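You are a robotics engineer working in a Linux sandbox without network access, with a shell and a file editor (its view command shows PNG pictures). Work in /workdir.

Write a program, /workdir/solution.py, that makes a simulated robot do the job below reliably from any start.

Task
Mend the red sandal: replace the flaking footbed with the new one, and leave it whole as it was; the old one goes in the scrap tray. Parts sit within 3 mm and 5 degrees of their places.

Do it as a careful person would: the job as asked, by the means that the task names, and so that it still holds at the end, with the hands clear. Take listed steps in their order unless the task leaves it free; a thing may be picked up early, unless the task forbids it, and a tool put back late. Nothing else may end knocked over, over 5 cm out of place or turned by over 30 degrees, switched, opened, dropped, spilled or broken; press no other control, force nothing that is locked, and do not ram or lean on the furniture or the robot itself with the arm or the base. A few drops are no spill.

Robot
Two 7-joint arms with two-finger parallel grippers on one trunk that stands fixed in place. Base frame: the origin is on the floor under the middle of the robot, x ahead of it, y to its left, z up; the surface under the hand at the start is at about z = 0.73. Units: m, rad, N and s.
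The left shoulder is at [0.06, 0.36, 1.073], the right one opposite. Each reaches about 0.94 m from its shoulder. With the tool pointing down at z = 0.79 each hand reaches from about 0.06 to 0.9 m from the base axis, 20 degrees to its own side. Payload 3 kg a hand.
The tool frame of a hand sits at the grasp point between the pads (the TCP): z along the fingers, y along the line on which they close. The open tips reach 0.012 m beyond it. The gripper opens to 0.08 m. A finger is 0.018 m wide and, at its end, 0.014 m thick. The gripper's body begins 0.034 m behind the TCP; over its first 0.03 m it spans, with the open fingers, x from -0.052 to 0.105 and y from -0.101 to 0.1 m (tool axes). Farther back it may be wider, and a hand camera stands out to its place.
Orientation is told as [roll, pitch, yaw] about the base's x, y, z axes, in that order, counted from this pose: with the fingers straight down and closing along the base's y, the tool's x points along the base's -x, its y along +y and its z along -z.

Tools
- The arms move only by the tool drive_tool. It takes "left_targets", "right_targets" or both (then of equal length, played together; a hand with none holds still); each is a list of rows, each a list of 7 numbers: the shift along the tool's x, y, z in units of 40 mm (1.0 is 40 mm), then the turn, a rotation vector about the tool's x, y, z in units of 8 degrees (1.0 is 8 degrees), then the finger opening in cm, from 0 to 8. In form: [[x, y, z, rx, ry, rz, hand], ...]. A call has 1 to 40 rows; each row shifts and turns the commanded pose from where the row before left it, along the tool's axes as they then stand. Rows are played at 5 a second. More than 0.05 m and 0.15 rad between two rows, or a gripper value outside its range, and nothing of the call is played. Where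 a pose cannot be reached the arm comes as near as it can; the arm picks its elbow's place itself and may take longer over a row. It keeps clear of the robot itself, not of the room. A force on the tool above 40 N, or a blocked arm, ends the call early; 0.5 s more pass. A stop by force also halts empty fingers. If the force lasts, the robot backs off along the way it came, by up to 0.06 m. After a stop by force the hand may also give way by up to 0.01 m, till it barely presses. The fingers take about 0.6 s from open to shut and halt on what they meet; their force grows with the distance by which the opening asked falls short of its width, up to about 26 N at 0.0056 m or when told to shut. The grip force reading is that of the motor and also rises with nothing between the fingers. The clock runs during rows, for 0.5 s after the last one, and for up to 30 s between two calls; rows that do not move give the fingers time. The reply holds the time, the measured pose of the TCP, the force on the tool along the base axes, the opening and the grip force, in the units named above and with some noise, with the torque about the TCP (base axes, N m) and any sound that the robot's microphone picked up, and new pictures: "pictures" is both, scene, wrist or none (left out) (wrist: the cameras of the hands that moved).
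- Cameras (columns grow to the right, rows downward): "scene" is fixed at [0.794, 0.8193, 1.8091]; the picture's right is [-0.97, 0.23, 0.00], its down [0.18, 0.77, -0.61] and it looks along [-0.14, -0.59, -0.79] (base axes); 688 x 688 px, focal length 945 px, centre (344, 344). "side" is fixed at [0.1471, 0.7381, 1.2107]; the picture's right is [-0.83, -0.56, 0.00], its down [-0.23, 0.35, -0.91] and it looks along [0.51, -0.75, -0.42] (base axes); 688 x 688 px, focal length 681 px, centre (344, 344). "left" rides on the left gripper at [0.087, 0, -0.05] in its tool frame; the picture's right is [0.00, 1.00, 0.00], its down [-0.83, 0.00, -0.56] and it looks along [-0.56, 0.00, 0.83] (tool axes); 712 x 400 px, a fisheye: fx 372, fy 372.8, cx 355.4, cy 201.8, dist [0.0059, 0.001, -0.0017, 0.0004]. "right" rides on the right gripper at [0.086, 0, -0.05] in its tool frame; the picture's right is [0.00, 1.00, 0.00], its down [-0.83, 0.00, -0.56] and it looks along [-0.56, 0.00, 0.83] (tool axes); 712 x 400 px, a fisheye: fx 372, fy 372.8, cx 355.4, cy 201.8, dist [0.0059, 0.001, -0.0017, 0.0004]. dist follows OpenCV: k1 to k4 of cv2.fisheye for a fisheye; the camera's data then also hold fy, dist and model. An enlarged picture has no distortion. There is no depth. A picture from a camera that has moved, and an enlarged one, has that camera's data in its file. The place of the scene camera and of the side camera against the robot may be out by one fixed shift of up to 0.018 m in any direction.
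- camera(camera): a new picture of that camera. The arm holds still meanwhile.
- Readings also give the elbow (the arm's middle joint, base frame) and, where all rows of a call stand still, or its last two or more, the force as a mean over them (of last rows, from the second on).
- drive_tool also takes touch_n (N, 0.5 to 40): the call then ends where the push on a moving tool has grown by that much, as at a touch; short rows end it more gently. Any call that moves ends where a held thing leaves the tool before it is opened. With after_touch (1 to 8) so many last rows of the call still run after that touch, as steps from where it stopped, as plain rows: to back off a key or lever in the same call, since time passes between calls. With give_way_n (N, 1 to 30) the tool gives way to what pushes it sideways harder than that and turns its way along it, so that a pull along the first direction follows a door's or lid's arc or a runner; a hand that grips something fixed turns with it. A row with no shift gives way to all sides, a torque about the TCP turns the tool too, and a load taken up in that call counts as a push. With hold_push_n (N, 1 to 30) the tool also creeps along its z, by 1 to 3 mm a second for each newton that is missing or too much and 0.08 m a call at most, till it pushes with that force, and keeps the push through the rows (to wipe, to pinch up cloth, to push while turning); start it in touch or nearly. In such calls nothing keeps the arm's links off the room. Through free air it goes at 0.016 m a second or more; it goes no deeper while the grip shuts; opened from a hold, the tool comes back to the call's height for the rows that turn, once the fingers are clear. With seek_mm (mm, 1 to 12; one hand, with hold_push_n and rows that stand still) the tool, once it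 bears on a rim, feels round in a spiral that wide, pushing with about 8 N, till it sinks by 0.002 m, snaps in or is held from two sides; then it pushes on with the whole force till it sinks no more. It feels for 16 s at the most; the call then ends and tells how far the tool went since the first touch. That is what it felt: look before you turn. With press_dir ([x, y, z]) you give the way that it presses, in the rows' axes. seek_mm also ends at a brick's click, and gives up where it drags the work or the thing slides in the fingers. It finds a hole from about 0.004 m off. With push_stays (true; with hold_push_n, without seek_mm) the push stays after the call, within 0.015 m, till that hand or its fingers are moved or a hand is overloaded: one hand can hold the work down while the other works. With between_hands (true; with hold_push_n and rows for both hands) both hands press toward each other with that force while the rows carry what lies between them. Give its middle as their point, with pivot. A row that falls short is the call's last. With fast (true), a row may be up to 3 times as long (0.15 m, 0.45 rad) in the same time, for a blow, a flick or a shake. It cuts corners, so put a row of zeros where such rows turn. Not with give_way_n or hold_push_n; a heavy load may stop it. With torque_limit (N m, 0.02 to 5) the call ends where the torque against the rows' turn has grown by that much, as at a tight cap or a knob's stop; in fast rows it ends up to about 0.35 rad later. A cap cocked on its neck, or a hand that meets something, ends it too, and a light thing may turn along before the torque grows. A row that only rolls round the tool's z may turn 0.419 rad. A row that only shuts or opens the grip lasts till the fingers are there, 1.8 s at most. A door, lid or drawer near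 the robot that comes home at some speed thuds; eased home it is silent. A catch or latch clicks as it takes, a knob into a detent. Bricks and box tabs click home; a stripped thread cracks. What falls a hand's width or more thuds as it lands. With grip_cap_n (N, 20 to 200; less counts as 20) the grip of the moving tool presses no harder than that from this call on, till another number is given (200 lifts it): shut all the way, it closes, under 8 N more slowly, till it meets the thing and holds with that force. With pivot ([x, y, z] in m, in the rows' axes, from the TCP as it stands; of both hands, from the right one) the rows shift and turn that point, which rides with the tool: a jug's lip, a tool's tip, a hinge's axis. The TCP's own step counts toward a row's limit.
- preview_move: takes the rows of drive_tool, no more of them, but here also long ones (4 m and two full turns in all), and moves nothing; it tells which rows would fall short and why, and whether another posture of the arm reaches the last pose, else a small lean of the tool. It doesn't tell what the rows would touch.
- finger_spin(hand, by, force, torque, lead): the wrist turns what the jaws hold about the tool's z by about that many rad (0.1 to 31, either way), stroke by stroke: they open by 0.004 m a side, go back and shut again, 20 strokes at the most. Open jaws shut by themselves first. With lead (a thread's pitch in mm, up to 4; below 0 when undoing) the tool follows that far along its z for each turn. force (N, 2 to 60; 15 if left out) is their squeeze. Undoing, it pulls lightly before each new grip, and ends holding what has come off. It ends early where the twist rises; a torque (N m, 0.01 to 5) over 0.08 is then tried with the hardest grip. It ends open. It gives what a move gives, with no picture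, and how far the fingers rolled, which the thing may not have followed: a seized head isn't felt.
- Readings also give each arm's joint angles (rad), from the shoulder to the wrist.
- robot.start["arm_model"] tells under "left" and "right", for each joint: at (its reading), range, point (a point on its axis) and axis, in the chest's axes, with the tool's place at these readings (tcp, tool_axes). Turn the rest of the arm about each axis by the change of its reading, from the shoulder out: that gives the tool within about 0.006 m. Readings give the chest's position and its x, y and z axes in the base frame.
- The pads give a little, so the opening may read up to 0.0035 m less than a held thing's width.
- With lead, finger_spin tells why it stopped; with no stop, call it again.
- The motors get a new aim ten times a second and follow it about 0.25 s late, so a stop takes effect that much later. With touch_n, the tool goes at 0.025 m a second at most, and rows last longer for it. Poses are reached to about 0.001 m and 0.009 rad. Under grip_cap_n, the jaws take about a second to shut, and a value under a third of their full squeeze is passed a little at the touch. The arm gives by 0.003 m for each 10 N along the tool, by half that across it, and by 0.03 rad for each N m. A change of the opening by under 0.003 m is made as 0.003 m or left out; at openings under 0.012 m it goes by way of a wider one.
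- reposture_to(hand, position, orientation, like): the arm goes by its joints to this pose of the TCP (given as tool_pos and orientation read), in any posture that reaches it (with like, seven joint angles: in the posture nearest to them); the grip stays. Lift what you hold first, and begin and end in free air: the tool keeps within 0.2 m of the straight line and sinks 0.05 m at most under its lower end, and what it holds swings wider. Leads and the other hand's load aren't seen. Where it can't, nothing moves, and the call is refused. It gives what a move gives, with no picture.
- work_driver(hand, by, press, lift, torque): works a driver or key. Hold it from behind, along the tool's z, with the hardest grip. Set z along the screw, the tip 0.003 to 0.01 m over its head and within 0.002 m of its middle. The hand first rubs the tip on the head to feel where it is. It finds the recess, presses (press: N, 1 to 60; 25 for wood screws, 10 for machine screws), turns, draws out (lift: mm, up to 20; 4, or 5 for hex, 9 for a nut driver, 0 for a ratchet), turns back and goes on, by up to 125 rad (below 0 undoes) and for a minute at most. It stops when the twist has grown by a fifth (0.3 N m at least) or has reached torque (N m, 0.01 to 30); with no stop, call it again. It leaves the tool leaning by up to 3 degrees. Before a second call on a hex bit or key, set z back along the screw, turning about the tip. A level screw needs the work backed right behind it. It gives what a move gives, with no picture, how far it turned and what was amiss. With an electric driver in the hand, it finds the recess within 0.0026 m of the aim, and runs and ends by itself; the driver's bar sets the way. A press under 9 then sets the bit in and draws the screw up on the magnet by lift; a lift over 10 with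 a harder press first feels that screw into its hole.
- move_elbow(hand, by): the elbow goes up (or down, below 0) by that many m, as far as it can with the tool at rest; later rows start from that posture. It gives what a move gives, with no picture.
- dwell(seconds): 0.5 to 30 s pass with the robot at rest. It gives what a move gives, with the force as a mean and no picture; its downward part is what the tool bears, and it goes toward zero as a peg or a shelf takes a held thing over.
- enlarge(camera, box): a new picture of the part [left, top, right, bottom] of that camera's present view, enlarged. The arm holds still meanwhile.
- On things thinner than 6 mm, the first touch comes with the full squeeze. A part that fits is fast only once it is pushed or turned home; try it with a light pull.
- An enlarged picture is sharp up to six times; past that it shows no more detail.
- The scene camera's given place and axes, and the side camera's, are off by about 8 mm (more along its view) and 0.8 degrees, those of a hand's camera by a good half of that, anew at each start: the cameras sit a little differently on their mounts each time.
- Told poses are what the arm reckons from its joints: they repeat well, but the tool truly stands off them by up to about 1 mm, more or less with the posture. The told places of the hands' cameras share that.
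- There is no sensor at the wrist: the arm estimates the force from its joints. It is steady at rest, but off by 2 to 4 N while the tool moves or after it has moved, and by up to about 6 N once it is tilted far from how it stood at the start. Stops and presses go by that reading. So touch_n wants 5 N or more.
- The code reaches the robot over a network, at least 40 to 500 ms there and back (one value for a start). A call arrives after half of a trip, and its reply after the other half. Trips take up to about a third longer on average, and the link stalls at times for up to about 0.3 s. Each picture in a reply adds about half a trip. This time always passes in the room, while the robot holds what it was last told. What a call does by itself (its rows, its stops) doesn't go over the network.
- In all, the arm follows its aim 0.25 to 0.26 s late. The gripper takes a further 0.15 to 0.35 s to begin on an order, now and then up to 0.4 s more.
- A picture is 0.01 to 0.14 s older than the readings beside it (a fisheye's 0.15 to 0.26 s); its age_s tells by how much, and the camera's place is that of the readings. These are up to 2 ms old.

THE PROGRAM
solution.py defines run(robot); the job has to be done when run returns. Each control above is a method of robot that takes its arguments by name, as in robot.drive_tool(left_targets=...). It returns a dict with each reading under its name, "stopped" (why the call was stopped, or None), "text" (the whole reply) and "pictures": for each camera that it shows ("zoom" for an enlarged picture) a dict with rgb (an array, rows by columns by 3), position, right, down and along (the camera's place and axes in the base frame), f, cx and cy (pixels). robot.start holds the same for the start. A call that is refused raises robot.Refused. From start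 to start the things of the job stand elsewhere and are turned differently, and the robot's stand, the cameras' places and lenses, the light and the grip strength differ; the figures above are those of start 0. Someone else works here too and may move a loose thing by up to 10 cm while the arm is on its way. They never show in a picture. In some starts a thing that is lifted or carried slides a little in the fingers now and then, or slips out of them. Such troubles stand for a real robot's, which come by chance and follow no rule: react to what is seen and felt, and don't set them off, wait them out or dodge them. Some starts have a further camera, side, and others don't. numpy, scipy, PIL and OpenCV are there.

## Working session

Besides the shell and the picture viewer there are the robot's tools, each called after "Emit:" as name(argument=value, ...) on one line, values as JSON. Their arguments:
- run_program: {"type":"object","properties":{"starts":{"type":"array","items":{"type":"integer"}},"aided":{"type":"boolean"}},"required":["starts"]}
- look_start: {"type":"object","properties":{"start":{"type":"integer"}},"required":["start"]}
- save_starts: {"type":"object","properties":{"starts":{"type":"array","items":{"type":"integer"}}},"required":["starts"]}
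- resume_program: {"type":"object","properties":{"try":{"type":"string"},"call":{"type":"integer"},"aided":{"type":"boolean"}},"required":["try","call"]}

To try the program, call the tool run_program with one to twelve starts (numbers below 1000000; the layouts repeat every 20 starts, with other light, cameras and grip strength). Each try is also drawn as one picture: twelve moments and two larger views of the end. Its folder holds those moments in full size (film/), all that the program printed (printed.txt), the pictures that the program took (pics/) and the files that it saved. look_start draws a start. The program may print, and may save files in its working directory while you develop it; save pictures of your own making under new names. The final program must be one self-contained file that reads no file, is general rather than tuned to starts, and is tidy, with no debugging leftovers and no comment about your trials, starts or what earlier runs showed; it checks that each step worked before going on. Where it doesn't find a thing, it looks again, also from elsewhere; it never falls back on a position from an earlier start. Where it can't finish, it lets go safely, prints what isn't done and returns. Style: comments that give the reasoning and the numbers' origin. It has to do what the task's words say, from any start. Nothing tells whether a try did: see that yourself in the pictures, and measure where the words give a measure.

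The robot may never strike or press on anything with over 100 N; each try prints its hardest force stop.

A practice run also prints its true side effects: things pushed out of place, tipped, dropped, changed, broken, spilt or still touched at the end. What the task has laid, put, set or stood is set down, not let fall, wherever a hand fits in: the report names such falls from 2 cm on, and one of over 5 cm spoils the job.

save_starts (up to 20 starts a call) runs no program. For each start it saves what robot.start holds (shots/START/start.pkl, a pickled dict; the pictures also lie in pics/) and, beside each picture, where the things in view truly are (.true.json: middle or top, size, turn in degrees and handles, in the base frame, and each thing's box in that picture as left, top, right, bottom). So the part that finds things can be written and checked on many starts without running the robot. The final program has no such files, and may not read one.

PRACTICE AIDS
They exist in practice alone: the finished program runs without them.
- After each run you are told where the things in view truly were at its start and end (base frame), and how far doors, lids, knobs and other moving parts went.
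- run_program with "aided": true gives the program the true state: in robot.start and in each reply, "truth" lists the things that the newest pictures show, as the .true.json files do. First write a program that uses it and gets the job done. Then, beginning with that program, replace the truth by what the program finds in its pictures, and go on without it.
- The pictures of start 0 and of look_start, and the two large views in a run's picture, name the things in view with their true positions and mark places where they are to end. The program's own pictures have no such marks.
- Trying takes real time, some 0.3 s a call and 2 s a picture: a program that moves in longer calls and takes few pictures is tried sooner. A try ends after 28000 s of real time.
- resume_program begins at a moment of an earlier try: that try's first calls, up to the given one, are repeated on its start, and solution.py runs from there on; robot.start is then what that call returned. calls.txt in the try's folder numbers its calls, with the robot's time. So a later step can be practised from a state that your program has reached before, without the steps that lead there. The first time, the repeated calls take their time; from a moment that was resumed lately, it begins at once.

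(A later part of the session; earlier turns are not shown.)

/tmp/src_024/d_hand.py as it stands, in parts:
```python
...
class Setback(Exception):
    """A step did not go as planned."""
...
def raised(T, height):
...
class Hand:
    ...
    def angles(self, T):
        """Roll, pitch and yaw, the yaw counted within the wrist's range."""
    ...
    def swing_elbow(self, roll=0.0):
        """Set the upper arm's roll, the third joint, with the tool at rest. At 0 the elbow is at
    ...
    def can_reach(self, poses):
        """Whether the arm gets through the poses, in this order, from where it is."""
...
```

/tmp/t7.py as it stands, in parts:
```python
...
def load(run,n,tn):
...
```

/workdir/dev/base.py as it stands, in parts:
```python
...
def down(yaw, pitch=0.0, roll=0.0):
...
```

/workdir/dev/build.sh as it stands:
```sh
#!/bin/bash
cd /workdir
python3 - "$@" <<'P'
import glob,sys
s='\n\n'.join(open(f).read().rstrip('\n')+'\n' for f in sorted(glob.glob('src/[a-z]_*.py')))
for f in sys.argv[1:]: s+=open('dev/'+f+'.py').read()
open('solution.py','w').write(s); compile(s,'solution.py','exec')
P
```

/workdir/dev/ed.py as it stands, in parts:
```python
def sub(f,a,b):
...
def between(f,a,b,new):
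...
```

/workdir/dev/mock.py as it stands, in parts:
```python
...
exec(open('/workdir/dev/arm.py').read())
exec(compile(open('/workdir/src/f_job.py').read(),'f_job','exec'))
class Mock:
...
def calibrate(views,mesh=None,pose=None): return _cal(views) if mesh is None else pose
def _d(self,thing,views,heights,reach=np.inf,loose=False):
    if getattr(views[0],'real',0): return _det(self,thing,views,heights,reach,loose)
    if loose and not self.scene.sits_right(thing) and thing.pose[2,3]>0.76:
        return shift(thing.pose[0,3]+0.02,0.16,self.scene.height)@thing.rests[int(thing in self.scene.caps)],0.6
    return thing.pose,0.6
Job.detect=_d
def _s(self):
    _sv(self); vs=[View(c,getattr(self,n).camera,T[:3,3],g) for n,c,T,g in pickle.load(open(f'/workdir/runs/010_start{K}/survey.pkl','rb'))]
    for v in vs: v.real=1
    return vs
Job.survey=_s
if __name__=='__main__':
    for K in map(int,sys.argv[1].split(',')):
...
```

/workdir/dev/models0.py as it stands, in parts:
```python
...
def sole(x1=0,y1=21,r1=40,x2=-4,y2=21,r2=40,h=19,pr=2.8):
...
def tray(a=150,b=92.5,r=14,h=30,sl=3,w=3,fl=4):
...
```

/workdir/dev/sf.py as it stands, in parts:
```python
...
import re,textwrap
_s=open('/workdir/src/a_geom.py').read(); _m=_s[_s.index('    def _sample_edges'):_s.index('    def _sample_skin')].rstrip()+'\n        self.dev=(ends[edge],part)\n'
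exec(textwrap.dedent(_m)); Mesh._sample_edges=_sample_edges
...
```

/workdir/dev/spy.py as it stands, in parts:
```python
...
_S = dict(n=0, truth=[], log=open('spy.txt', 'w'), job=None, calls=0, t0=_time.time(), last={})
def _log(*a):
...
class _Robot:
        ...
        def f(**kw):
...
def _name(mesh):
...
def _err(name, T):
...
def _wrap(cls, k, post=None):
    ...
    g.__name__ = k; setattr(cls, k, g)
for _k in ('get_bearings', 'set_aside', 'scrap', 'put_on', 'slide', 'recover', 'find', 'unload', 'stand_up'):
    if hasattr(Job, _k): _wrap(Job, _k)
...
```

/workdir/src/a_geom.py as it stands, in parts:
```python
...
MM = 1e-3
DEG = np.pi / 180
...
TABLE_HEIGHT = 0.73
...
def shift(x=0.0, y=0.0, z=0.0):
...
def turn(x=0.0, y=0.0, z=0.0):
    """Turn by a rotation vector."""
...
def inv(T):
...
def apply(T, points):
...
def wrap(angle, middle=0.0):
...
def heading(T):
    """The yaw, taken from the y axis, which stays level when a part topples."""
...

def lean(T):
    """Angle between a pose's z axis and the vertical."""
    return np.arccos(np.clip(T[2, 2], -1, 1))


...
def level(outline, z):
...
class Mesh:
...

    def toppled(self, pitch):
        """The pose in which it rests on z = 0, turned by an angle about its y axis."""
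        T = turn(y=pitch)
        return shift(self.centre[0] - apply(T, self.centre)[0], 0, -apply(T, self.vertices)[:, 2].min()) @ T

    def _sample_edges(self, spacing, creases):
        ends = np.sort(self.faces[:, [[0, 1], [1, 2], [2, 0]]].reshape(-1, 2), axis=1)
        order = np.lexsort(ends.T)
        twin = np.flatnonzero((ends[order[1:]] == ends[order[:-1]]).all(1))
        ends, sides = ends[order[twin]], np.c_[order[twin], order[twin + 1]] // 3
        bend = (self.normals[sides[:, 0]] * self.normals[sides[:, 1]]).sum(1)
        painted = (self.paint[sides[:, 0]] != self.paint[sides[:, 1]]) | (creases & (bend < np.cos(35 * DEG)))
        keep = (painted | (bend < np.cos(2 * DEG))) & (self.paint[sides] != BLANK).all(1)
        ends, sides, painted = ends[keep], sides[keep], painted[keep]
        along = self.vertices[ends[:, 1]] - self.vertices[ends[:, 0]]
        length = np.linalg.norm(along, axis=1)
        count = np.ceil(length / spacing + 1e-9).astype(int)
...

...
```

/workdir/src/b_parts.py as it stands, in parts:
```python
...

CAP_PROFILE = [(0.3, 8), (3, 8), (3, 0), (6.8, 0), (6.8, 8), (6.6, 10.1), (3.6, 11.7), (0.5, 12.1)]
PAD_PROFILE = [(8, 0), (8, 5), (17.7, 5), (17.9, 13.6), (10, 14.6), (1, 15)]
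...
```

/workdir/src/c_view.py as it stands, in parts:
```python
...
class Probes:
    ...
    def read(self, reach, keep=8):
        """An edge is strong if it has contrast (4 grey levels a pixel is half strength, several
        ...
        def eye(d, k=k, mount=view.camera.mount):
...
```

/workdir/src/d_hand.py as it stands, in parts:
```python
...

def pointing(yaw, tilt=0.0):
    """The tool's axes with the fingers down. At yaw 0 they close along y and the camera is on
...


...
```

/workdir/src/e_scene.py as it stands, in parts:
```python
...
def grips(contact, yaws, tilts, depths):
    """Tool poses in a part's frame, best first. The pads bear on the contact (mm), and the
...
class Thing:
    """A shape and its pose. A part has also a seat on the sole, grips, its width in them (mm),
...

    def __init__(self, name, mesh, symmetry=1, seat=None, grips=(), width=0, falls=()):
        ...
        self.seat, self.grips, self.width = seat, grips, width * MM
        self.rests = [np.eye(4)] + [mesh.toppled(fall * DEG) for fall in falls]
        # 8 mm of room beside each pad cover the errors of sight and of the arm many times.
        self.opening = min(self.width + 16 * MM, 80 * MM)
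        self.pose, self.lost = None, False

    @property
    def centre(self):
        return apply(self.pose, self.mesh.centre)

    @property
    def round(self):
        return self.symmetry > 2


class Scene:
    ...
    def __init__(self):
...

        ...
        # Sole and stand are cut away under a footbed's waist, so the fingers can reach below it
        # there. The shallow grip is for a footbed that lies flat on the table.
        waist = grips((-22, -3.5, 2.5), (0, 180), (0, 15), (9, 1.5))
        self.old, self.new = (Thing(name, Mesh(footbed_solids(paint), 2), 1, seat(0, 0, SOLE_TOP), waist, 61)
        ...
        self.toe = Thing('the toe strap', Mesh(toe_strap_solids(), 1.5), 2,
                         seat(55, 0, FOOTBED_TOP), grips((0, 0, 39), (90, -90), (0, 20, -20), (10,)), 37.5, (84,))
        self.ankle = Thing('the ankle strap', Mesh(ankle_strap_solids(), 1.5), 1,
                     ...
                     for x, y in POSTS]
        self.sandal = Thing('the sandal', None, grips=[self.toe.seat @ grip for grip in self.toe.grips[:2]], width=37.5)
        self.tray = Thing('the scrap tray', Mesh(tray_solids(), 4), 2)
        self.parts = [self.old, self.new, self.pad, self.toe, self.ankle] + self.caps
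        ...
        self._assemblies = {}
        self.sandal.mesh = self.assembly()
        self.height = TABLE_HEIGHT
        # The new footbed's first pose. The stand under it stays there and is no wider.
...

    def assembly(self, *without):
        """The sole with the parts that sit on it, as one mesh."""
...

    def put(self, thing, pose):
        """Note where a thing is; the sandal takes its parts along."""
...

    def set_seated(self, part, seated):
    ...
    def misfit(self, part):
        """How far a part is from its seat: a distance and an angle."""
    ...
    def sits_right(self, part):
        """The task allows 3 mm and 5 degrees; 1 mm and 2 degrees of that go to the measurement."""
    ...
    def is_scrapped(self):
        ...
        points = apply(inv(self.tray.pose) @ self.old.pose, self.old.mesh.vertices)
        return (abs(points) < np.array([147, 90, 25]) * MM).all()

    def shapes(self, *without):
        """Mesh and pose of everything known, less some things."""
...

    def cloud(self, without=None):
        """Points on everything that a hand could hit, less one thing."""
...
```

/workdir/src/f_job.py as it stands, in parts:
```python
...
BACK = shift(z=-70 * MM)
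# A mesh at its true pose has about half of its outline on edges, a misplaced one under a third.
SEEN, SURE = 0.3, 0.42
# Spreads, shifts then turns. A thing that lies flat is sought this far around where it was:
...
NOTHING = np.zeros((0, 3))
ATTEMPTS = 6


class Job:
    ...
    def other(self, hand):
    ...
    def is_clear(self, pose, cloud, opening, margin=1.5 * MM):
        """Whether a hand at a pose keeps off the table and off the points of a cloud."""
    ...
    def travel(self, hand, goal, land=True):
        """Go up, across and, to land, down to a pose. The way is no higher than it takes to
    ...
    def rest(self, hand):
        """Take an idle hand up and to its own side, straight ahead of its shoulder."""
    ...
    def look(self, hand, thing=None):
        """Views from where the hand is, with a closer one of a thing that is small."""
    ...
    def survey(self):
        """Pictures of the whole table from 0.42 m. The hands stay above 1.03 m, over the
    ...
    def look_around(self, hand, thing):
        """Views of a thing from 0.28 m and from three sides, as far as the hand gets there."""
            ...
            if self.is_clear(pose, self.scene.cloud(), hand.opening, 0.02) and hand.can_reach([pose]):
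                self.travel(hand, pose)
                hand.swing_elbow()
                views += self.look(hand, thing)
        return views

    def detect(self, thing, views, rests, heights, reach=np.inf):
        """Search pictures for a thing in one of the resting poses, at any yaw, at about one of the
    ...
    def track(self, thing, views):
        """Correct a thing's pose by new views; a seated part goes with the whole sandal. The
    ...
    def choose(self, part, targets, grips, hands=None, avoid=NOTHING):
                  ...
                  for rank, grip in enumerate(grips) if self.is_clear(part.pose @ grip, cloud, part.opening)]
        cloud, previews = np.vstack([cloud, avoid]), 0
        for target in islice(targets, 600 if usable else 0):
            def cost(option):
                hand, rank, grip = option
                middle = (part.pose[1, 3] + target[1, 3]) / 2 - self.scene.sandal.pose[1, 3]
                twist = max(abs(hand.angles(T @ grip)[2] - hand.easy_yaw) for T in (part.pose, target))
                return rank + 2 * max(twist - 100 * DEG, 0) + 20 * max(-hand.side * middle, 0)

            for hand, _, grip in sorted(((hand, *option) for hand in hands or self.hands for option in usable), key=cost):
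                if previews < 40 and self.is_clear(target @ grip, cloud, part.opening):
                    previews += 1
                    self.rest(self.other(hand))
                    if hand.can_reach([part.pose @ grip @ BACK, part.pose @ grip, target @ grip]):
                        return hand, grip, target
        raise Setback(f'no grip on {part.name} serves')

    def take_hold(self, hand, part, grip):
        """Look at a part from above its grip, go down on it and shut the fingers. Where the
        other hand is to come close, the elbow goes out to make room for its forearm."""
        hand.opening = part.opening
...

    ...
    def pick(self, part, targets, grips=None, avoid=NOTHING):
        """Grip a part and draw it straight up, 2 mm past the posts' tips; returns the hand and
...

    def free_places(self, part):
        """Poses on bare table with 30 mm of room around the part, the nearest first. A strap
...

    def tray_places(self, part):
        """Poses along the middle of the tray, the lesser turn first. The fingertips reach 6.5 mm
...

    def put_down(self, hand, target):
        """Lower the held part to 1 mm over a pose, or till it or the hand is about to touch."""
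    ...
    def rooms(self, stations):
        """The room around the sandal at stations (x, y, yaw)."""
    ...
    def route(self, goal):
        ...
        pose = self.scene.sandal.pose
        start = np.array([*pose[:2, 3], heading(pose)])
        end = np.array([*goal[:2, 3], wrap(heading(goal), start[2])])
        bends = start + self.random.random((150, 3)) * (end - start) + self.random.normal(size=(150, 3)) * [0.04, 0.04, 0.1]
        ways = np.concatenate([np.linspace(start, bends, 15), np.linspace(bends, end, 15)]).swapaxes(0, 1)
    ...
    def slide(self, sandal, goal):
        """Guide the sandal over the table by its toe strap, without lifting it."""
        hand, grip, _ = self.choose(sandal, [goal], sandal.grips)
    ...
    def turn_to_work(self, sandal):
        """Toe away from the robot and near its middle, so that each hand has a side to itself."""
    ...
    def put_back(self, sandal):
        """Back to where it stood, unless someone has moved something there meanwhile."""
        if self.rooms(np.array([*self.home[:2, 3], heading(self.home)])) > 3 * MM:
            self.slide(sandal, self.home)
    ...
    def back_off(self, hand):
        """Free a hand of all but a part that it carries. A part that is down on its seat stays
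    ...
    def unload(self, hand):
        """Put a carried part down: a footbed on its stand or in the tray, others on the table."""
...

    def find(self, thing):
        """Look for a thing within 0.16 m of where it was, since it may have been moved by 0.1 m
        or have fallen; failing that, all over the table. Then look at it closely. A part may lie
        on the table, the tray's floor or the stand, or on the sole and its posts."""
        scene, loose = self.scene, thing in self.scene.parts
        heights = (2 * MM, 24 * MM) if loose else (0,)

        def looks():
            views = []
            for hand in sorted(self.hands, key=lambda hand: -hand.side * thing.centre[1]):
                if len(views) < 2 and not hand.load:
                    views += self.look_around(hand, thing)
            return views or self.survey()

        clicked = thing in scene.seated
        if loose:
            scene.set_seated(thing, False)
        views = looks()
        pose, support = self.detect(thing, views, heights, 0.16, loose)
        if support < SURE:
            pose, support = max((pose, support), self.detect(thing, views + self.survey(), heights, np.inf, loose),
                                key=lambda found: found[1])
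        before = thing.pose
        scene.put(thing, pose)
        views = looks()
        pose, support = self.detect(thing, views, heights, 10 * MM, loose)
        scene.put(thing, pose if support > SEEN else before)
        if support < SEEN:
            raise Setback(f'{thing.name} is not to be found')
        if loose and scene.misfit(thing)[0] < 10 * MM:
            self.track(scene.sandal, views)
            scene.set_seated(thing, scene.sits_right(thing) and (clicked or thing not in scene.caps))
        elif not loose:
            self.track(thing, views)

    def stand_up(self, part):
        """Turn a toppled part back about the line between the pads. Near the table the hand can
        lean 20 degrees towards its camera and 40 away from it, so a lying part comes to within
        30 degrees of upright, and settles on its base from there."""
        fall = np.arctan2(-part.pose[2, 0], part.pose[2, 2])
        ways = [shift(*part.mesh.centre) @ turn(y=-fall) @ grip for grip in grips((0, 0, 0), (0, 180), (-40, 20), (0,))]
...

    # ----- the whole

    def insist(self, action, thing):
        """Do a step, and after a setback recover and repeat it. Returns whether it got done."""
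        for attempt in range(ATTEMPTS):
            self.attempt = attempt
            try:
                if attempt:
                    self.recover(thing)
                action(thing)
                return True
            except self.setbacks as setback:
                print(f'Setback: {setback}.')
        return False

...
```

```bash
cd /workdir; python3 - <<'E'
exec(open('dev/ed.py').read())
between('a_geom.py','    def toppled(self','    def _sample_edges','''    def toppled(self, pitch, yaw=0.0):
        """The pose in which it rests on z = 0 with its centre over the origin, tipped by an
        angle about its y axis, or about a level axis that is turned from that one by a yaw."""
        T = turn(z=yaw) @ turn(y=pitch) @ turn(z=-yaw)
        return shift(*-apply(T, self.centre)[:2], -apply(T, self.vertices)[:, 2].min()) @ T

''')
sub('d_hand.py','''def pointing(yaw''','''class Cramped(Setback):
    """No hand fits where it would have to go."""


def pointing(yaw''')
sub('e_scene.py','''        self.rests = [np.eye(4)] + [mesh.toppled(fall * DEG) for fall in falls]
''','''        self.rests = [np.eye(4)] + [mesh.toppled(fall * DEG) for fall in falls]
''')
between('e_scene.py','''        # 8 mm of room beside each pad''','''    @property
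    def centre''','''        self.pose, self.lost = None, False

    @property
    def opening(self):
        """8 mm of room beside each pad cover the errors of sight and of the arm many times."""
        return min(self.width + 16 * MM, 80 * MM)

''')
sub('e_scene.py','''there. The shallow grip is for a footbed that lies flat on the table.
        waist = grips((-22, -3.5, 2.5), (0, 180), (0, 15), (9, 1.5))''','''there. The shallow grips are for a footbed that has fallen.
        waist = grips((-22, -3.5, 2.5), (0, 180), (0,), (9, 4, 1.5, 0.5))''')
sub('e_scene.py',"""(0, 20, -20), (10,)), 37.5, (84,))""","""(0, 20, -20), (10,)), 37.5)""")
sub('e_scene.py','''        self.sandal = Thing('the sandal', None, grips=[self.toe.seat @ grip for grip in self.toe.grips[:2]], width=37.5)
''','''        self.sandal = Thing('the sandal', None)
''')
sub('e_scene.py','''        self.sandal.mesh = self.assembly()
        self.height = TABLE_HEIGHT''','''        self.update_sandal()
        self.height = TABLE_HEIGHT''')
sub('e_scene.py','''    def put(self, thing, pose):''','''    def update_sandal(self):
        """Its shape follows from the parts on it. It is held by the toe strap, or else by the
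        footbed; both drag the sole along by its posts."""
        sandal = self.sandal
        sandal.mesh, sandal.grips = self.assembly(), []
        for handle in (self.old, self.new, self.toe):
            if handle in self.seated:
                sandal.grips, sandal.width = [handle.seat @ grip for grip in handle.grips[:2]], handle.width

    def put(self, thing, pose):''')
sub('e_scene.py','''        self.sandal.mesh = self.assembly()
        self.put(self.sandal, self.sandal.pose)''','''        self.update_sandal()
        self.put(self.sandal, self.sandal.pose)''')
sub('e_scene.py','''    def shapes(self, *without):''','''    def grounded(self, mesh, pose):
        """Views from above tell a height to 4 mm only. What is that near the table, or the
        tray's floor 4 mm over it, lies on it."""
        in_tray = (abs(apply(inv(self.tray.pose) @ pose, mesh.centre)[:2]) < TRAY_RIM[:2]).all()
        gap = apply(pose, mesh.vertices)[:, 2].min() - self.height - 4 * MM * in_tray
        return raised(pose, -gap) if abs(gap) < 5 * MM else pose

    def shapes(self, *without):''')
sub('e_scene.py',"return (abs(points) < np.array([147, 90, 25]) * MM).all()","return (abs(points) < TRAY_RIM).all()")
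sub('b_parts.py',"CAP_PROFILE =","TRAY_RIM = np.array([147, 90, 25]) * MM\nCAP_PROFILE =")

F='f_job.py'
sub(F,"SEEN, SURE = 0.3, 0.42","SEEN, SURE = 0.3, 0.38")
sub(F,'''                self.travel(hand, pose)
                hand.swing_elbow()
                views += self.look(hand, thing)
''','''                with suppress(Setback):
                    self.travel(hand, pose)
                    hand.swing_elbow()
                    views += self.look(hand, thing)
''')
between(F,'''        cloud, previews = np.vstack([cloud, avoid]), 0''','''    def take_hold''','''        cloud, previews = np.vstack([cloud, avoid]), 0
        for target in islice(targets, 400 if usable else 0):
            def cost(option):
                hand, rank, grip = option
                middle = (part.pose[1, 3] + target[1, 3]) / 2 - self.scene.sandal.pose[1, 3]
                twist = max(abs(hand.angles(T @ grip)[2] - hand.easy_yaw) for T in (part.pose, target))
                return rank + 2 * max(twist - 100 * DEG, 0) + 20 * max(-hand.side * middle, 0)

            fitting = [(rank, grip) for rank, grip in usable if self.is_clear(target @ grip, cloud, part.opening)]
            for hand, _, grip in sorted(((hand, *option) for hand in hands or self.hands for option in fitting), key=cost):
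                self.rest(self.other(hand))
                if hand.can_reach([part.pose @ grip @ BACK, part.pose @ grip, target @ grip]):
                    return hand, grip, target
                previews += 1
            if previews > 60:
                break
        raise Cramped(f'no grip on {part.name} serves')

''')
between(F,'''    def free_places(self''','''    def tray_places''','''    def free_places(self, part, roomy=False):
        """Poses on bare table with 35 mm of room around the part, the nearest or the roomiest
        first. A strap is too tall to pass a footbed over, so it keeps off the lane between tray
        and new footbed; and its grips allow no other yaw, so it keeps a hand's span from the leaflet."""
        scene = self.scene
        room = scene.room(part)
        pitch = 0.045 if roomy else 0.015
        places = level(np.mgrid[0.28:0.8:pitch, -0.6:0.6:pitch].reshape(2, -1).T, scene.height)
        places = places[room(places) > 35 * MM]
        cost = np.linalg.norm(places - part.pose[:3, 3], axis=1) - 10 * roomy * room(places)
        if part in (scene.toe, scene.ankle):
            lane = np.linspace(scene.sandal.pose[:3, 3], [scene.tray.pose[:3, 3], scene.new.pose[:3, 3]], 30)
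            cost += 4 * np.maximum(0.18 - cKDTree(lane.reshape(-1, 3)).query(places)[0], 0)
            cost += 4 * np.maximum(0.21 - cKDTree(scene.fixtures).query(places)[0], 0)
        upright = turn(z=heading(part.pose))
        outline = apply(upright, part.mesh.cloud[::len(part.mesh.cloud) // 100 + 1])
        for place in places[np.argsort(cost)]:
            if room(outline + place).min() > 35 * MM:
                for yaw in (0, 90, -90, 180) if part.round or roomy else (0,):
                    yield shift(*place) @ upright @ turn(z=yaw * DEG)

''')
between(F,'''    def find(self, thing)''','''    # ----- the whole''','''    def find(self, thing):
        """Look for a thing within 0.16 m of where it was, since it may have been moved by 0.1 m
        or have fallen; failing that, for one that leans on something, and then all over the
        table. Then look at it closely. A part may lie on the table, the stand or the sole."""
        scene, mesh, loose = self.scene, thing.mesh, thing in self.scene.parts
        heights = (1 * MM, 22 * MM) if loose else (0,)

        def looks():
            views = []
            for hand in sorted(self.hands, key=lambda hand: -hand.side * thing.centre[1]):
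                if len(views) < 2 and not hand.load:
                    views += self.look_around(hand, thing)
            return views if len(views) > 1 else views + self.survey()

        before, clicked = thing.pose, thing in scene.seated
        if loose:
            scene.set_seated(thing, False)
        views = looks()
        found = [self.detect(thing, views, thing.rests, heights, 0.16)]
        if loose and found[0][1] < SURE:
            slants = [mesh.toppled(25 * DEG, yaw) for yaw in np.arange(1 if thing.round else 6) * 60 * DEG]
            found.append(self.detect(thing, views, slants, (1 * MM, 14 * MM), 0.16))
        if found[-1][1] < SURE:
            found.append(self.detect(thing, views + self.survey(), thing.rests, heights))
        scene.put(thing, max(found, key=lambda f: f[1])[0])
        views = looks()
        pose, support = self.detect(thing, views, thing.rests, heights, 10 * MM)
        if support < SEEN:
            scene.put(thing, before)
            raise Setback(f'{thing.name} is not to be found')
        if thing.round and abs(pose[2, 2]) > 0.9:
            # Upside down it has the same outline; only the rim of its hole or peg tells.
            flipped = pose @ shift(*mesh.centre) @ turn(y=np.pi) @ shift(*-mesh.centre)
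            enlarged = [view for view in views if view.lens.get('model') != 'fisheye']
            pose = max((pose, flipped), key=lambda T: explained(mesh, T, enlarged, scene.shapes(thing)))
        scene.put(thing, scene.grounded(mesh, pose) if loose else pose)
        if not loose:
            self.track(thing, views)
        elif scene.misfit(thing)[0] < 10 * MM:
            self.track(scene.sandal, views)
            scene.set_seated(thing, scene.sits_right(thing) and (clicked or thing not in scene.caps))

    def regrip(self, part):
        """Take a part to a roomy place, and on the way turn a toppled one back about the line
        between the pads. At the table the hand can lean 25 degrees towards its camera and 45
        away from it, or 65 if it lets go 12 mm higher. The part settles by itself from there."""
        pose = part.pose
        fall = np.arctan2(-pose[2, 0], pose[2, 2]) if lean(pose) > TOPPLED else 0.0
        spins = np.arange(0, 360, 30) * DEG if part.round and abs(pose[2, 2]) > 0.9 else [0.0]
        for swing, tilts in [(90, (25,)), (70, (25, -45))] * bool(fall) + [(0, (0, 20, -20, -40))]:
            ways = [shift(*part.mesh.centre) @ turn(y=-fall) @ grip for grip in grips((0, 0, 0), (0, 180), tilts, (0.5,))]
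            tipped = part.mesh.toppled(fall - np.clip(fall, -swing * DEG, swing * DEG))
            for spin in spins:
                part.pose = pose @ turn(z=spin)
                with suppress(Cramped):
                    targets = (raised(place, 12 * MM) @ tipped for place in islice(self.free_places(part, True), 60))
                    hand, target = self.pick(part, targets, ways if fall or part.round else None)
                    self.put_down(hand, raised(target, -12 * MM))
                    return self.find(part)
        part.pose = pose

    def make_way(self, part):
        """Get a part out into the open; if something stays nearer to the sandal than parts are
        laid, slide the sandal clear."""
        sandal = self.scene.sandal
        if part is not sandal and part not in self.scene.seated:
            self.regrip(part)
        if self.rooms(station(sandal.pose)) < 25 * MM:
            self.turn_to_work(sandal)

    def recover(self, thing, cramped):
        """Get both hands free, learn again where the sandal and a thing are, and see to it that
        the thing stands upright where a hand can get at it."""
        scene = self.scene
        for hand in self.hands:
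            self.back_off(hand)
        if self.home is None:
            return
        scene.sandal.lost |= thing is scene.sandal or thing in scene.seated
        for base in (scene.sandal, scene.tray):
            if base.lost:
                self.find(base)
        for hand in self.hands:
            if hand.load:
                self.unload(hand)
        if thing is not scene.sandal:
            self.find(thing)
        # Upside down, a part takes two turns; it may have to be brought into the open first.
        for count in range(6):
            if lean(thing.pose) > TOPPLED or (cramped and count == 0):
                self.make_way(thing)
        if lean(thing.pose) > TOPPLED:
            raise Setback(f'{thing.name} cannot be stood up')

''')
sub(F,'''        for attempt in range(ATTEMPTS):
            self.attempt = attempt
            try:
                if attempt:
                    self.recover(thing)
                action(thing)
                return True
            except self.setbacks as setback:
                print(f'Setback: {setback}.')
''','''        cramped = False
        for attempt in range(ATTEMPTS):
            self.attempt = attempt
            try:
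                if attempt:
                    self.recover(thing, cramped)
                action(thing)
                return True
            except self.setbacks as setback:
                cramped = isinstance(setback, Cramped)
                print(f'Setback: {setback}.')
''')
sub(F,"ATTEMPTS = 6\n","# Leaning further than this, a part lies on its side or is upside down.\nTOPPLED = 50 * DEG\nATTEMPTS = 6\n")
sub(F,'''        start = np.array([*pose[:2, 3], heading(pose)])
        end = np.array([*goal[:2, 3], wrap(heading(goal), start[2])])
''','''        start, end = station(pose), station(goal)
        end[2] = wrap(end[2], start[2])
''')
sub(F,"self.rooms(np.array([*self.home[:2, 3], heading(self.home)]))","self.rooms(station(self.home))")
sub(F,'"""Guide the sandal over the table by its toe strap, without lifting it."""','"""Guide the sandal over the table without lifting it."""')
sub('a_geom.py','''def lean(T):''','''def station(T):
    """x, y and yaw of something that stands on the table."""
    return np.array([*T[:2, 3], heading(T)])


def lean(T):''')
E
sed -i "s/'find', 'unload', 'stand_up')/'find', 'unload', 'regrip', 'make_way')/" dev/spy.py
sed -i 's/def _d(self,thing,views,heights,reach=np.inf,loose=False):/def _d(self,thing,views,rests,heights,reach=np.inf):\n    loose=self.home is not None and thing in self.scene.parts/; s/_det(self,thing,views,heights,reach,loose)/_det(self,thing,views,rests,heights,reach)/' dev/mock.py
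cat >> dev/mock.py <<'E'
E
python3 - <<'E'
s=open('/workdir/dev/mock.py').read()
s=s.replace("Job.detect=_d\n","""Job.detect=_d
def explained(*a): return 0
_pd=Job.put_down
def _p(self,hand,target):
    print('     put',hand.name,hand.load.name,np.round(target[:3,3],3),round(heading(target)/DEG),round(lean(target)/DEG)); return _pd(self,hand,target)
Job.put_down=_p
""")
open('/workdir/dev/mock.py','w').write(s)
E
(python3 dev/mock.py 0,2,4 > /tmp/a.txt 2>&1 & python3 dev/mock.py 1,5,9 > /tmp/b.txt 2>&1; wait); cat /tmp/a.txt /tmp/b.txt | cut -c1-150
```

```text
     put left the left rear cap [0.475 0.12  0.731] -90 0
     put left the left front cap [0.58  0.135 0.731] -90 0
     put right the right rear cap [ 0.4   -0.06   0.731] 90 0
     put right the right front cap [ 0.61  -0.045  0.731] -180 0
     put right the ankle strap [ 0.31  -0.015  0.731] 0 0
     put left the toe strap [0.355 0.15  0.731] 0 0
     put left the heel pad [0.43  0.165 0.731] 0 0
     put right the old footbed [ 0.585 -0.198  0.744] -5 0
Done.
0 240 drives 41s tray y -0.20 [(np.float64(-0.364), [0.57, -0.34, 1.01]), (np.float64(-0.363), [0.57, -0.34, 1.01]), (np.float64(-0.363), [0.57, -0.34
     put left the left rear cap [0.475 0.09  0.732] -90 0
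     put left the left front cap [0.58  0.105 0.732] -90 0
     put right the right rear cap [ 0.475 -0.09   0.732] 180 0
     put right the right front cap [ 0.61  -0.075  0.732] 180 0
     put left the ankle strap [0.325 0.09  0.732] 0 0
     put right the toe strap [ 0.34  -0.105  0.732] 0 0
     put left the heel pad [0.415 0.12  0.732] 0 0
     put right the old footbed [ 0.581 -0.231  0.745] 12 0
Done.
2 244 drives 39s tray y -0.23 [(np.float64(-0.369), [0.57, -0.34, 1.01]), (np.float64(-0.363), [0.57, -0.34, 1.01]), (np.float64(-0.362), [0.57, -0.34
     put left the left rear cap [0.475 0.09  0.729] -90 0
     put left the left front cap [0.58  0.105 0.729] -90 0
     put right the right rear cap [ 0.475 -0.09   0.729] 90 0
     put right the right front cap [ 0.58  -0.105  0.729] 90 0
     put left the ankle strap [0.31  0.045 0.729] 0 0
     put right the toe strap [ 0.355 -0.12   0.729] 0 0
     put left the heel pad [0.4   0.105 0.729] 0 0
     put right the old footbed [ 0.672 -0.36   0.742] 3 0
Done.
4 244 drives 31s tray y -0.36 [(np.float64(-0.363), [0.57, -0.34, 1.01]), (np.float64(-0.362), [0.57, -0.34, 1.01]), (np.float64(-0.362), [0.57, -0.34
     put left the left rear cap [0.475 0.09  0.731] -90 0
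     put left the left front cap [0.55  0.12  0.731] -90 0
     put right the right rear cap [ 0.475 -0.09   0.731] 90 0
     put right the right front cap [ 0.58  -0.105  0.731] 90 0
     put left the ankle strap [0.325 0.09  0.731] 0 0
     put left the toe strap [0.415 0.18  0.731] 0 0
     put right the heel pad [ 0.325 -0.03   0.731] 0 0
     put right the old footbed [ 0.64  -0.384  0.744] -13 0
Done.
1 242 drives 37s tray y -0.38 [(np.float64(-0.364), [0.57, -0.34, 1.01]), (np.float64(-0.362), 'repost'), (np.float64(-0.361), [0.57, -0.34, 1.01])] 3
     put left the left rear cap [0.52  0.135 0.728] -90 0
     put left the left front cap [0.61  0.135 0.728] -90 0
     put right the right rear cap [ 0.52  -0.075  0.728] 90 0
     put right the right front cap [ 0.685 -0.045  0.728] 90 0
     put left the ankle strap [0.52  0.225 0.728] 0 0
     put right the toe strap [ 0.46  -0.12   0.728] 0 0
     put left the heel pad [0.46  0.12  0.728] 0 0
     put right the old footbed [ 0.817 -0.316  0.741] -7 0
Done.
5 244 drives 37s tray y -0.32 [(np.float64(-0.369), [0.57, -0.34, 1.01]), (np.float64(-0.362), [0.57, -0.34, 1.01]), (np.float64(-0.36), [0.57, -0.34,
     put left the left rear cap [0.475 0.09  0.731] -90 0
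     put left the left front cap [0.595 0.105 0.731] 180 0
     put right the right rear cap [ 0.475 -0.09   0.731] 180 0
     put right the right front cap [ 0.61  -0.075  0.731] 90 0
     put left the ankle strap [0.325 0.09  0.731] 0 0
     put right the toe strap [ 0.34  -0.105  0.731] 0 0
     put left the heel pad [0.415 0.12  0.731] 0 0
     put right the old footbed [ 0.613 -0.333  0.744] -13 0
Done.
9 243 drives 34s tray y -0.33 [(np.float64(-0.361), [0.57, -0.34, 1.01]), (np.float64(-0.361), [0.57, -0.34, 1.01]), (np.float64(-0.36), [0.57, -0.34,
```

```bash
cd /workdir; sed -i "s/^    print('     put',/    VERB and print('     put',/; s/^def explained/VERB=len(sys.argv)>2\ndef explained/" dev/mock.py; (timeout 560 python3 dev/mock.py 0 37,38 > /tmp/a.txt 2>&1 & timeout 560 python3 dev/mock.py 9 33,61,120,121 > /tmp/b.txt 2>&1; wait); cat /tmp/a.txt /tmp/b.txt | cut -c1-130
```

```text
   fault at 37 move travel
Setback: the right hand was stopped (fault).
   fault at 38 recover insist
     put left the left rear cap [0.458 0.21  0.733] 0 20
     put left the left rear cap [0.46  0.21  0.731] 0 0
     put left the left front cap [0.58  0.135 0.731] -90 0
     put right the right rear cap [ 0.4   -0.06   0.731] 90 0
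     put right the right front cap [ 0.61  -0.045  0.731] -180 0
     put right the ankle strap [ 0.31  -0.015  0.731] 0 0
     put left the toe strap [0.355 0.15  0.731] 0 0
     put left the heel pad [0.49  0.12  0.731] 0 0
     put right the old footbed [ 0.585 -0.198  0.744] -5 0
Done.
0 268 drives 32s tray y -0.20 [(np.float64(-0.364), [0.57, -0.34, 1.01]), (np.float64(-0.363), [0.57, -0.34, 1.01]), (np.float64(-
   fault at 33 set_aside insist
     put left the left rear cap [0.475 0.09  0.731] -90 0
     put left the left front cap [0.595 0.105 0.731] 180 0
   fault at 61 move travel
Setback: the left hand was stopped (fault).
     put right the right rear cap [ 0.475 -0.09   0.731] 180 0
     put right the right front cap [ 0.61  -0.075  0.731] 90 0
     put left the ankle strap [0.325 0.09  0.731] 0 0
   fault at 120 put_down _p
   fault at 121 put_down _p
     put right the toe strap [ 0.34  -0.105  0.731] 0 0
     put left the heel pad [0.415 0.12  0.731] 0 0
     put right the old footbed [ 0.613 -0.333  0.744] -13 0
Done.
9 256 drives 32s tray y -0.33 [(np.float64(-0.361), [0.57, -0.34, 1.01]), (np.float64(-0.361), [0.57, -0.34, 1.01]), (np.float64(-
```

```bash
cd /workdir; cat >> dev/spy.py <<'E'
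_cho = Job.choose
def _ch(self, part, *a, **kw):
    try: r = _cho(self, part, *a, **kw)
    except Cramped:
        sc = self.scene; _S['cr'] = _S.get('cr', 0) + 1
        if _S['cr'] < 60: pickle.dump(dict(poses=[t.pose for t in sc.parts + [sc.tray, sc.sandal]], seated=[sc.parts.index(p) for p in sc.seated], part=part.name, height=sc.height), open('cramped%d.pkl' % _S['cr'], 'wb'))
        raise
    if _sys._getframe(2).f_code.co_name == 'regrip': _log('  regrip by', r[0].name, np.round(r[0].angles(part.pose @ r[1]) / DEG), '->', np.round(r[0].angles(r[2] @ r[1]) / DEG), np.round(r[2][:3, 3], 3))
    return r
Job.choose = _ch
_wrap(Job, 'find', lambda j, a, r: _log('  FOUND', a[0].name, np.round(a[0].pose[:3, 3], 3), _err(_name(a[0].mesh), a[0].pose)))
E
sed -i "s/'find', 'unload', 'regrip', 'make_way')/'unload', 'regrip', 'make_way')/" dev/spy.py
python3 dev/mkfault.py /tmp/plan1; dev/build.sh spy fault
```

```text
(no output)
```

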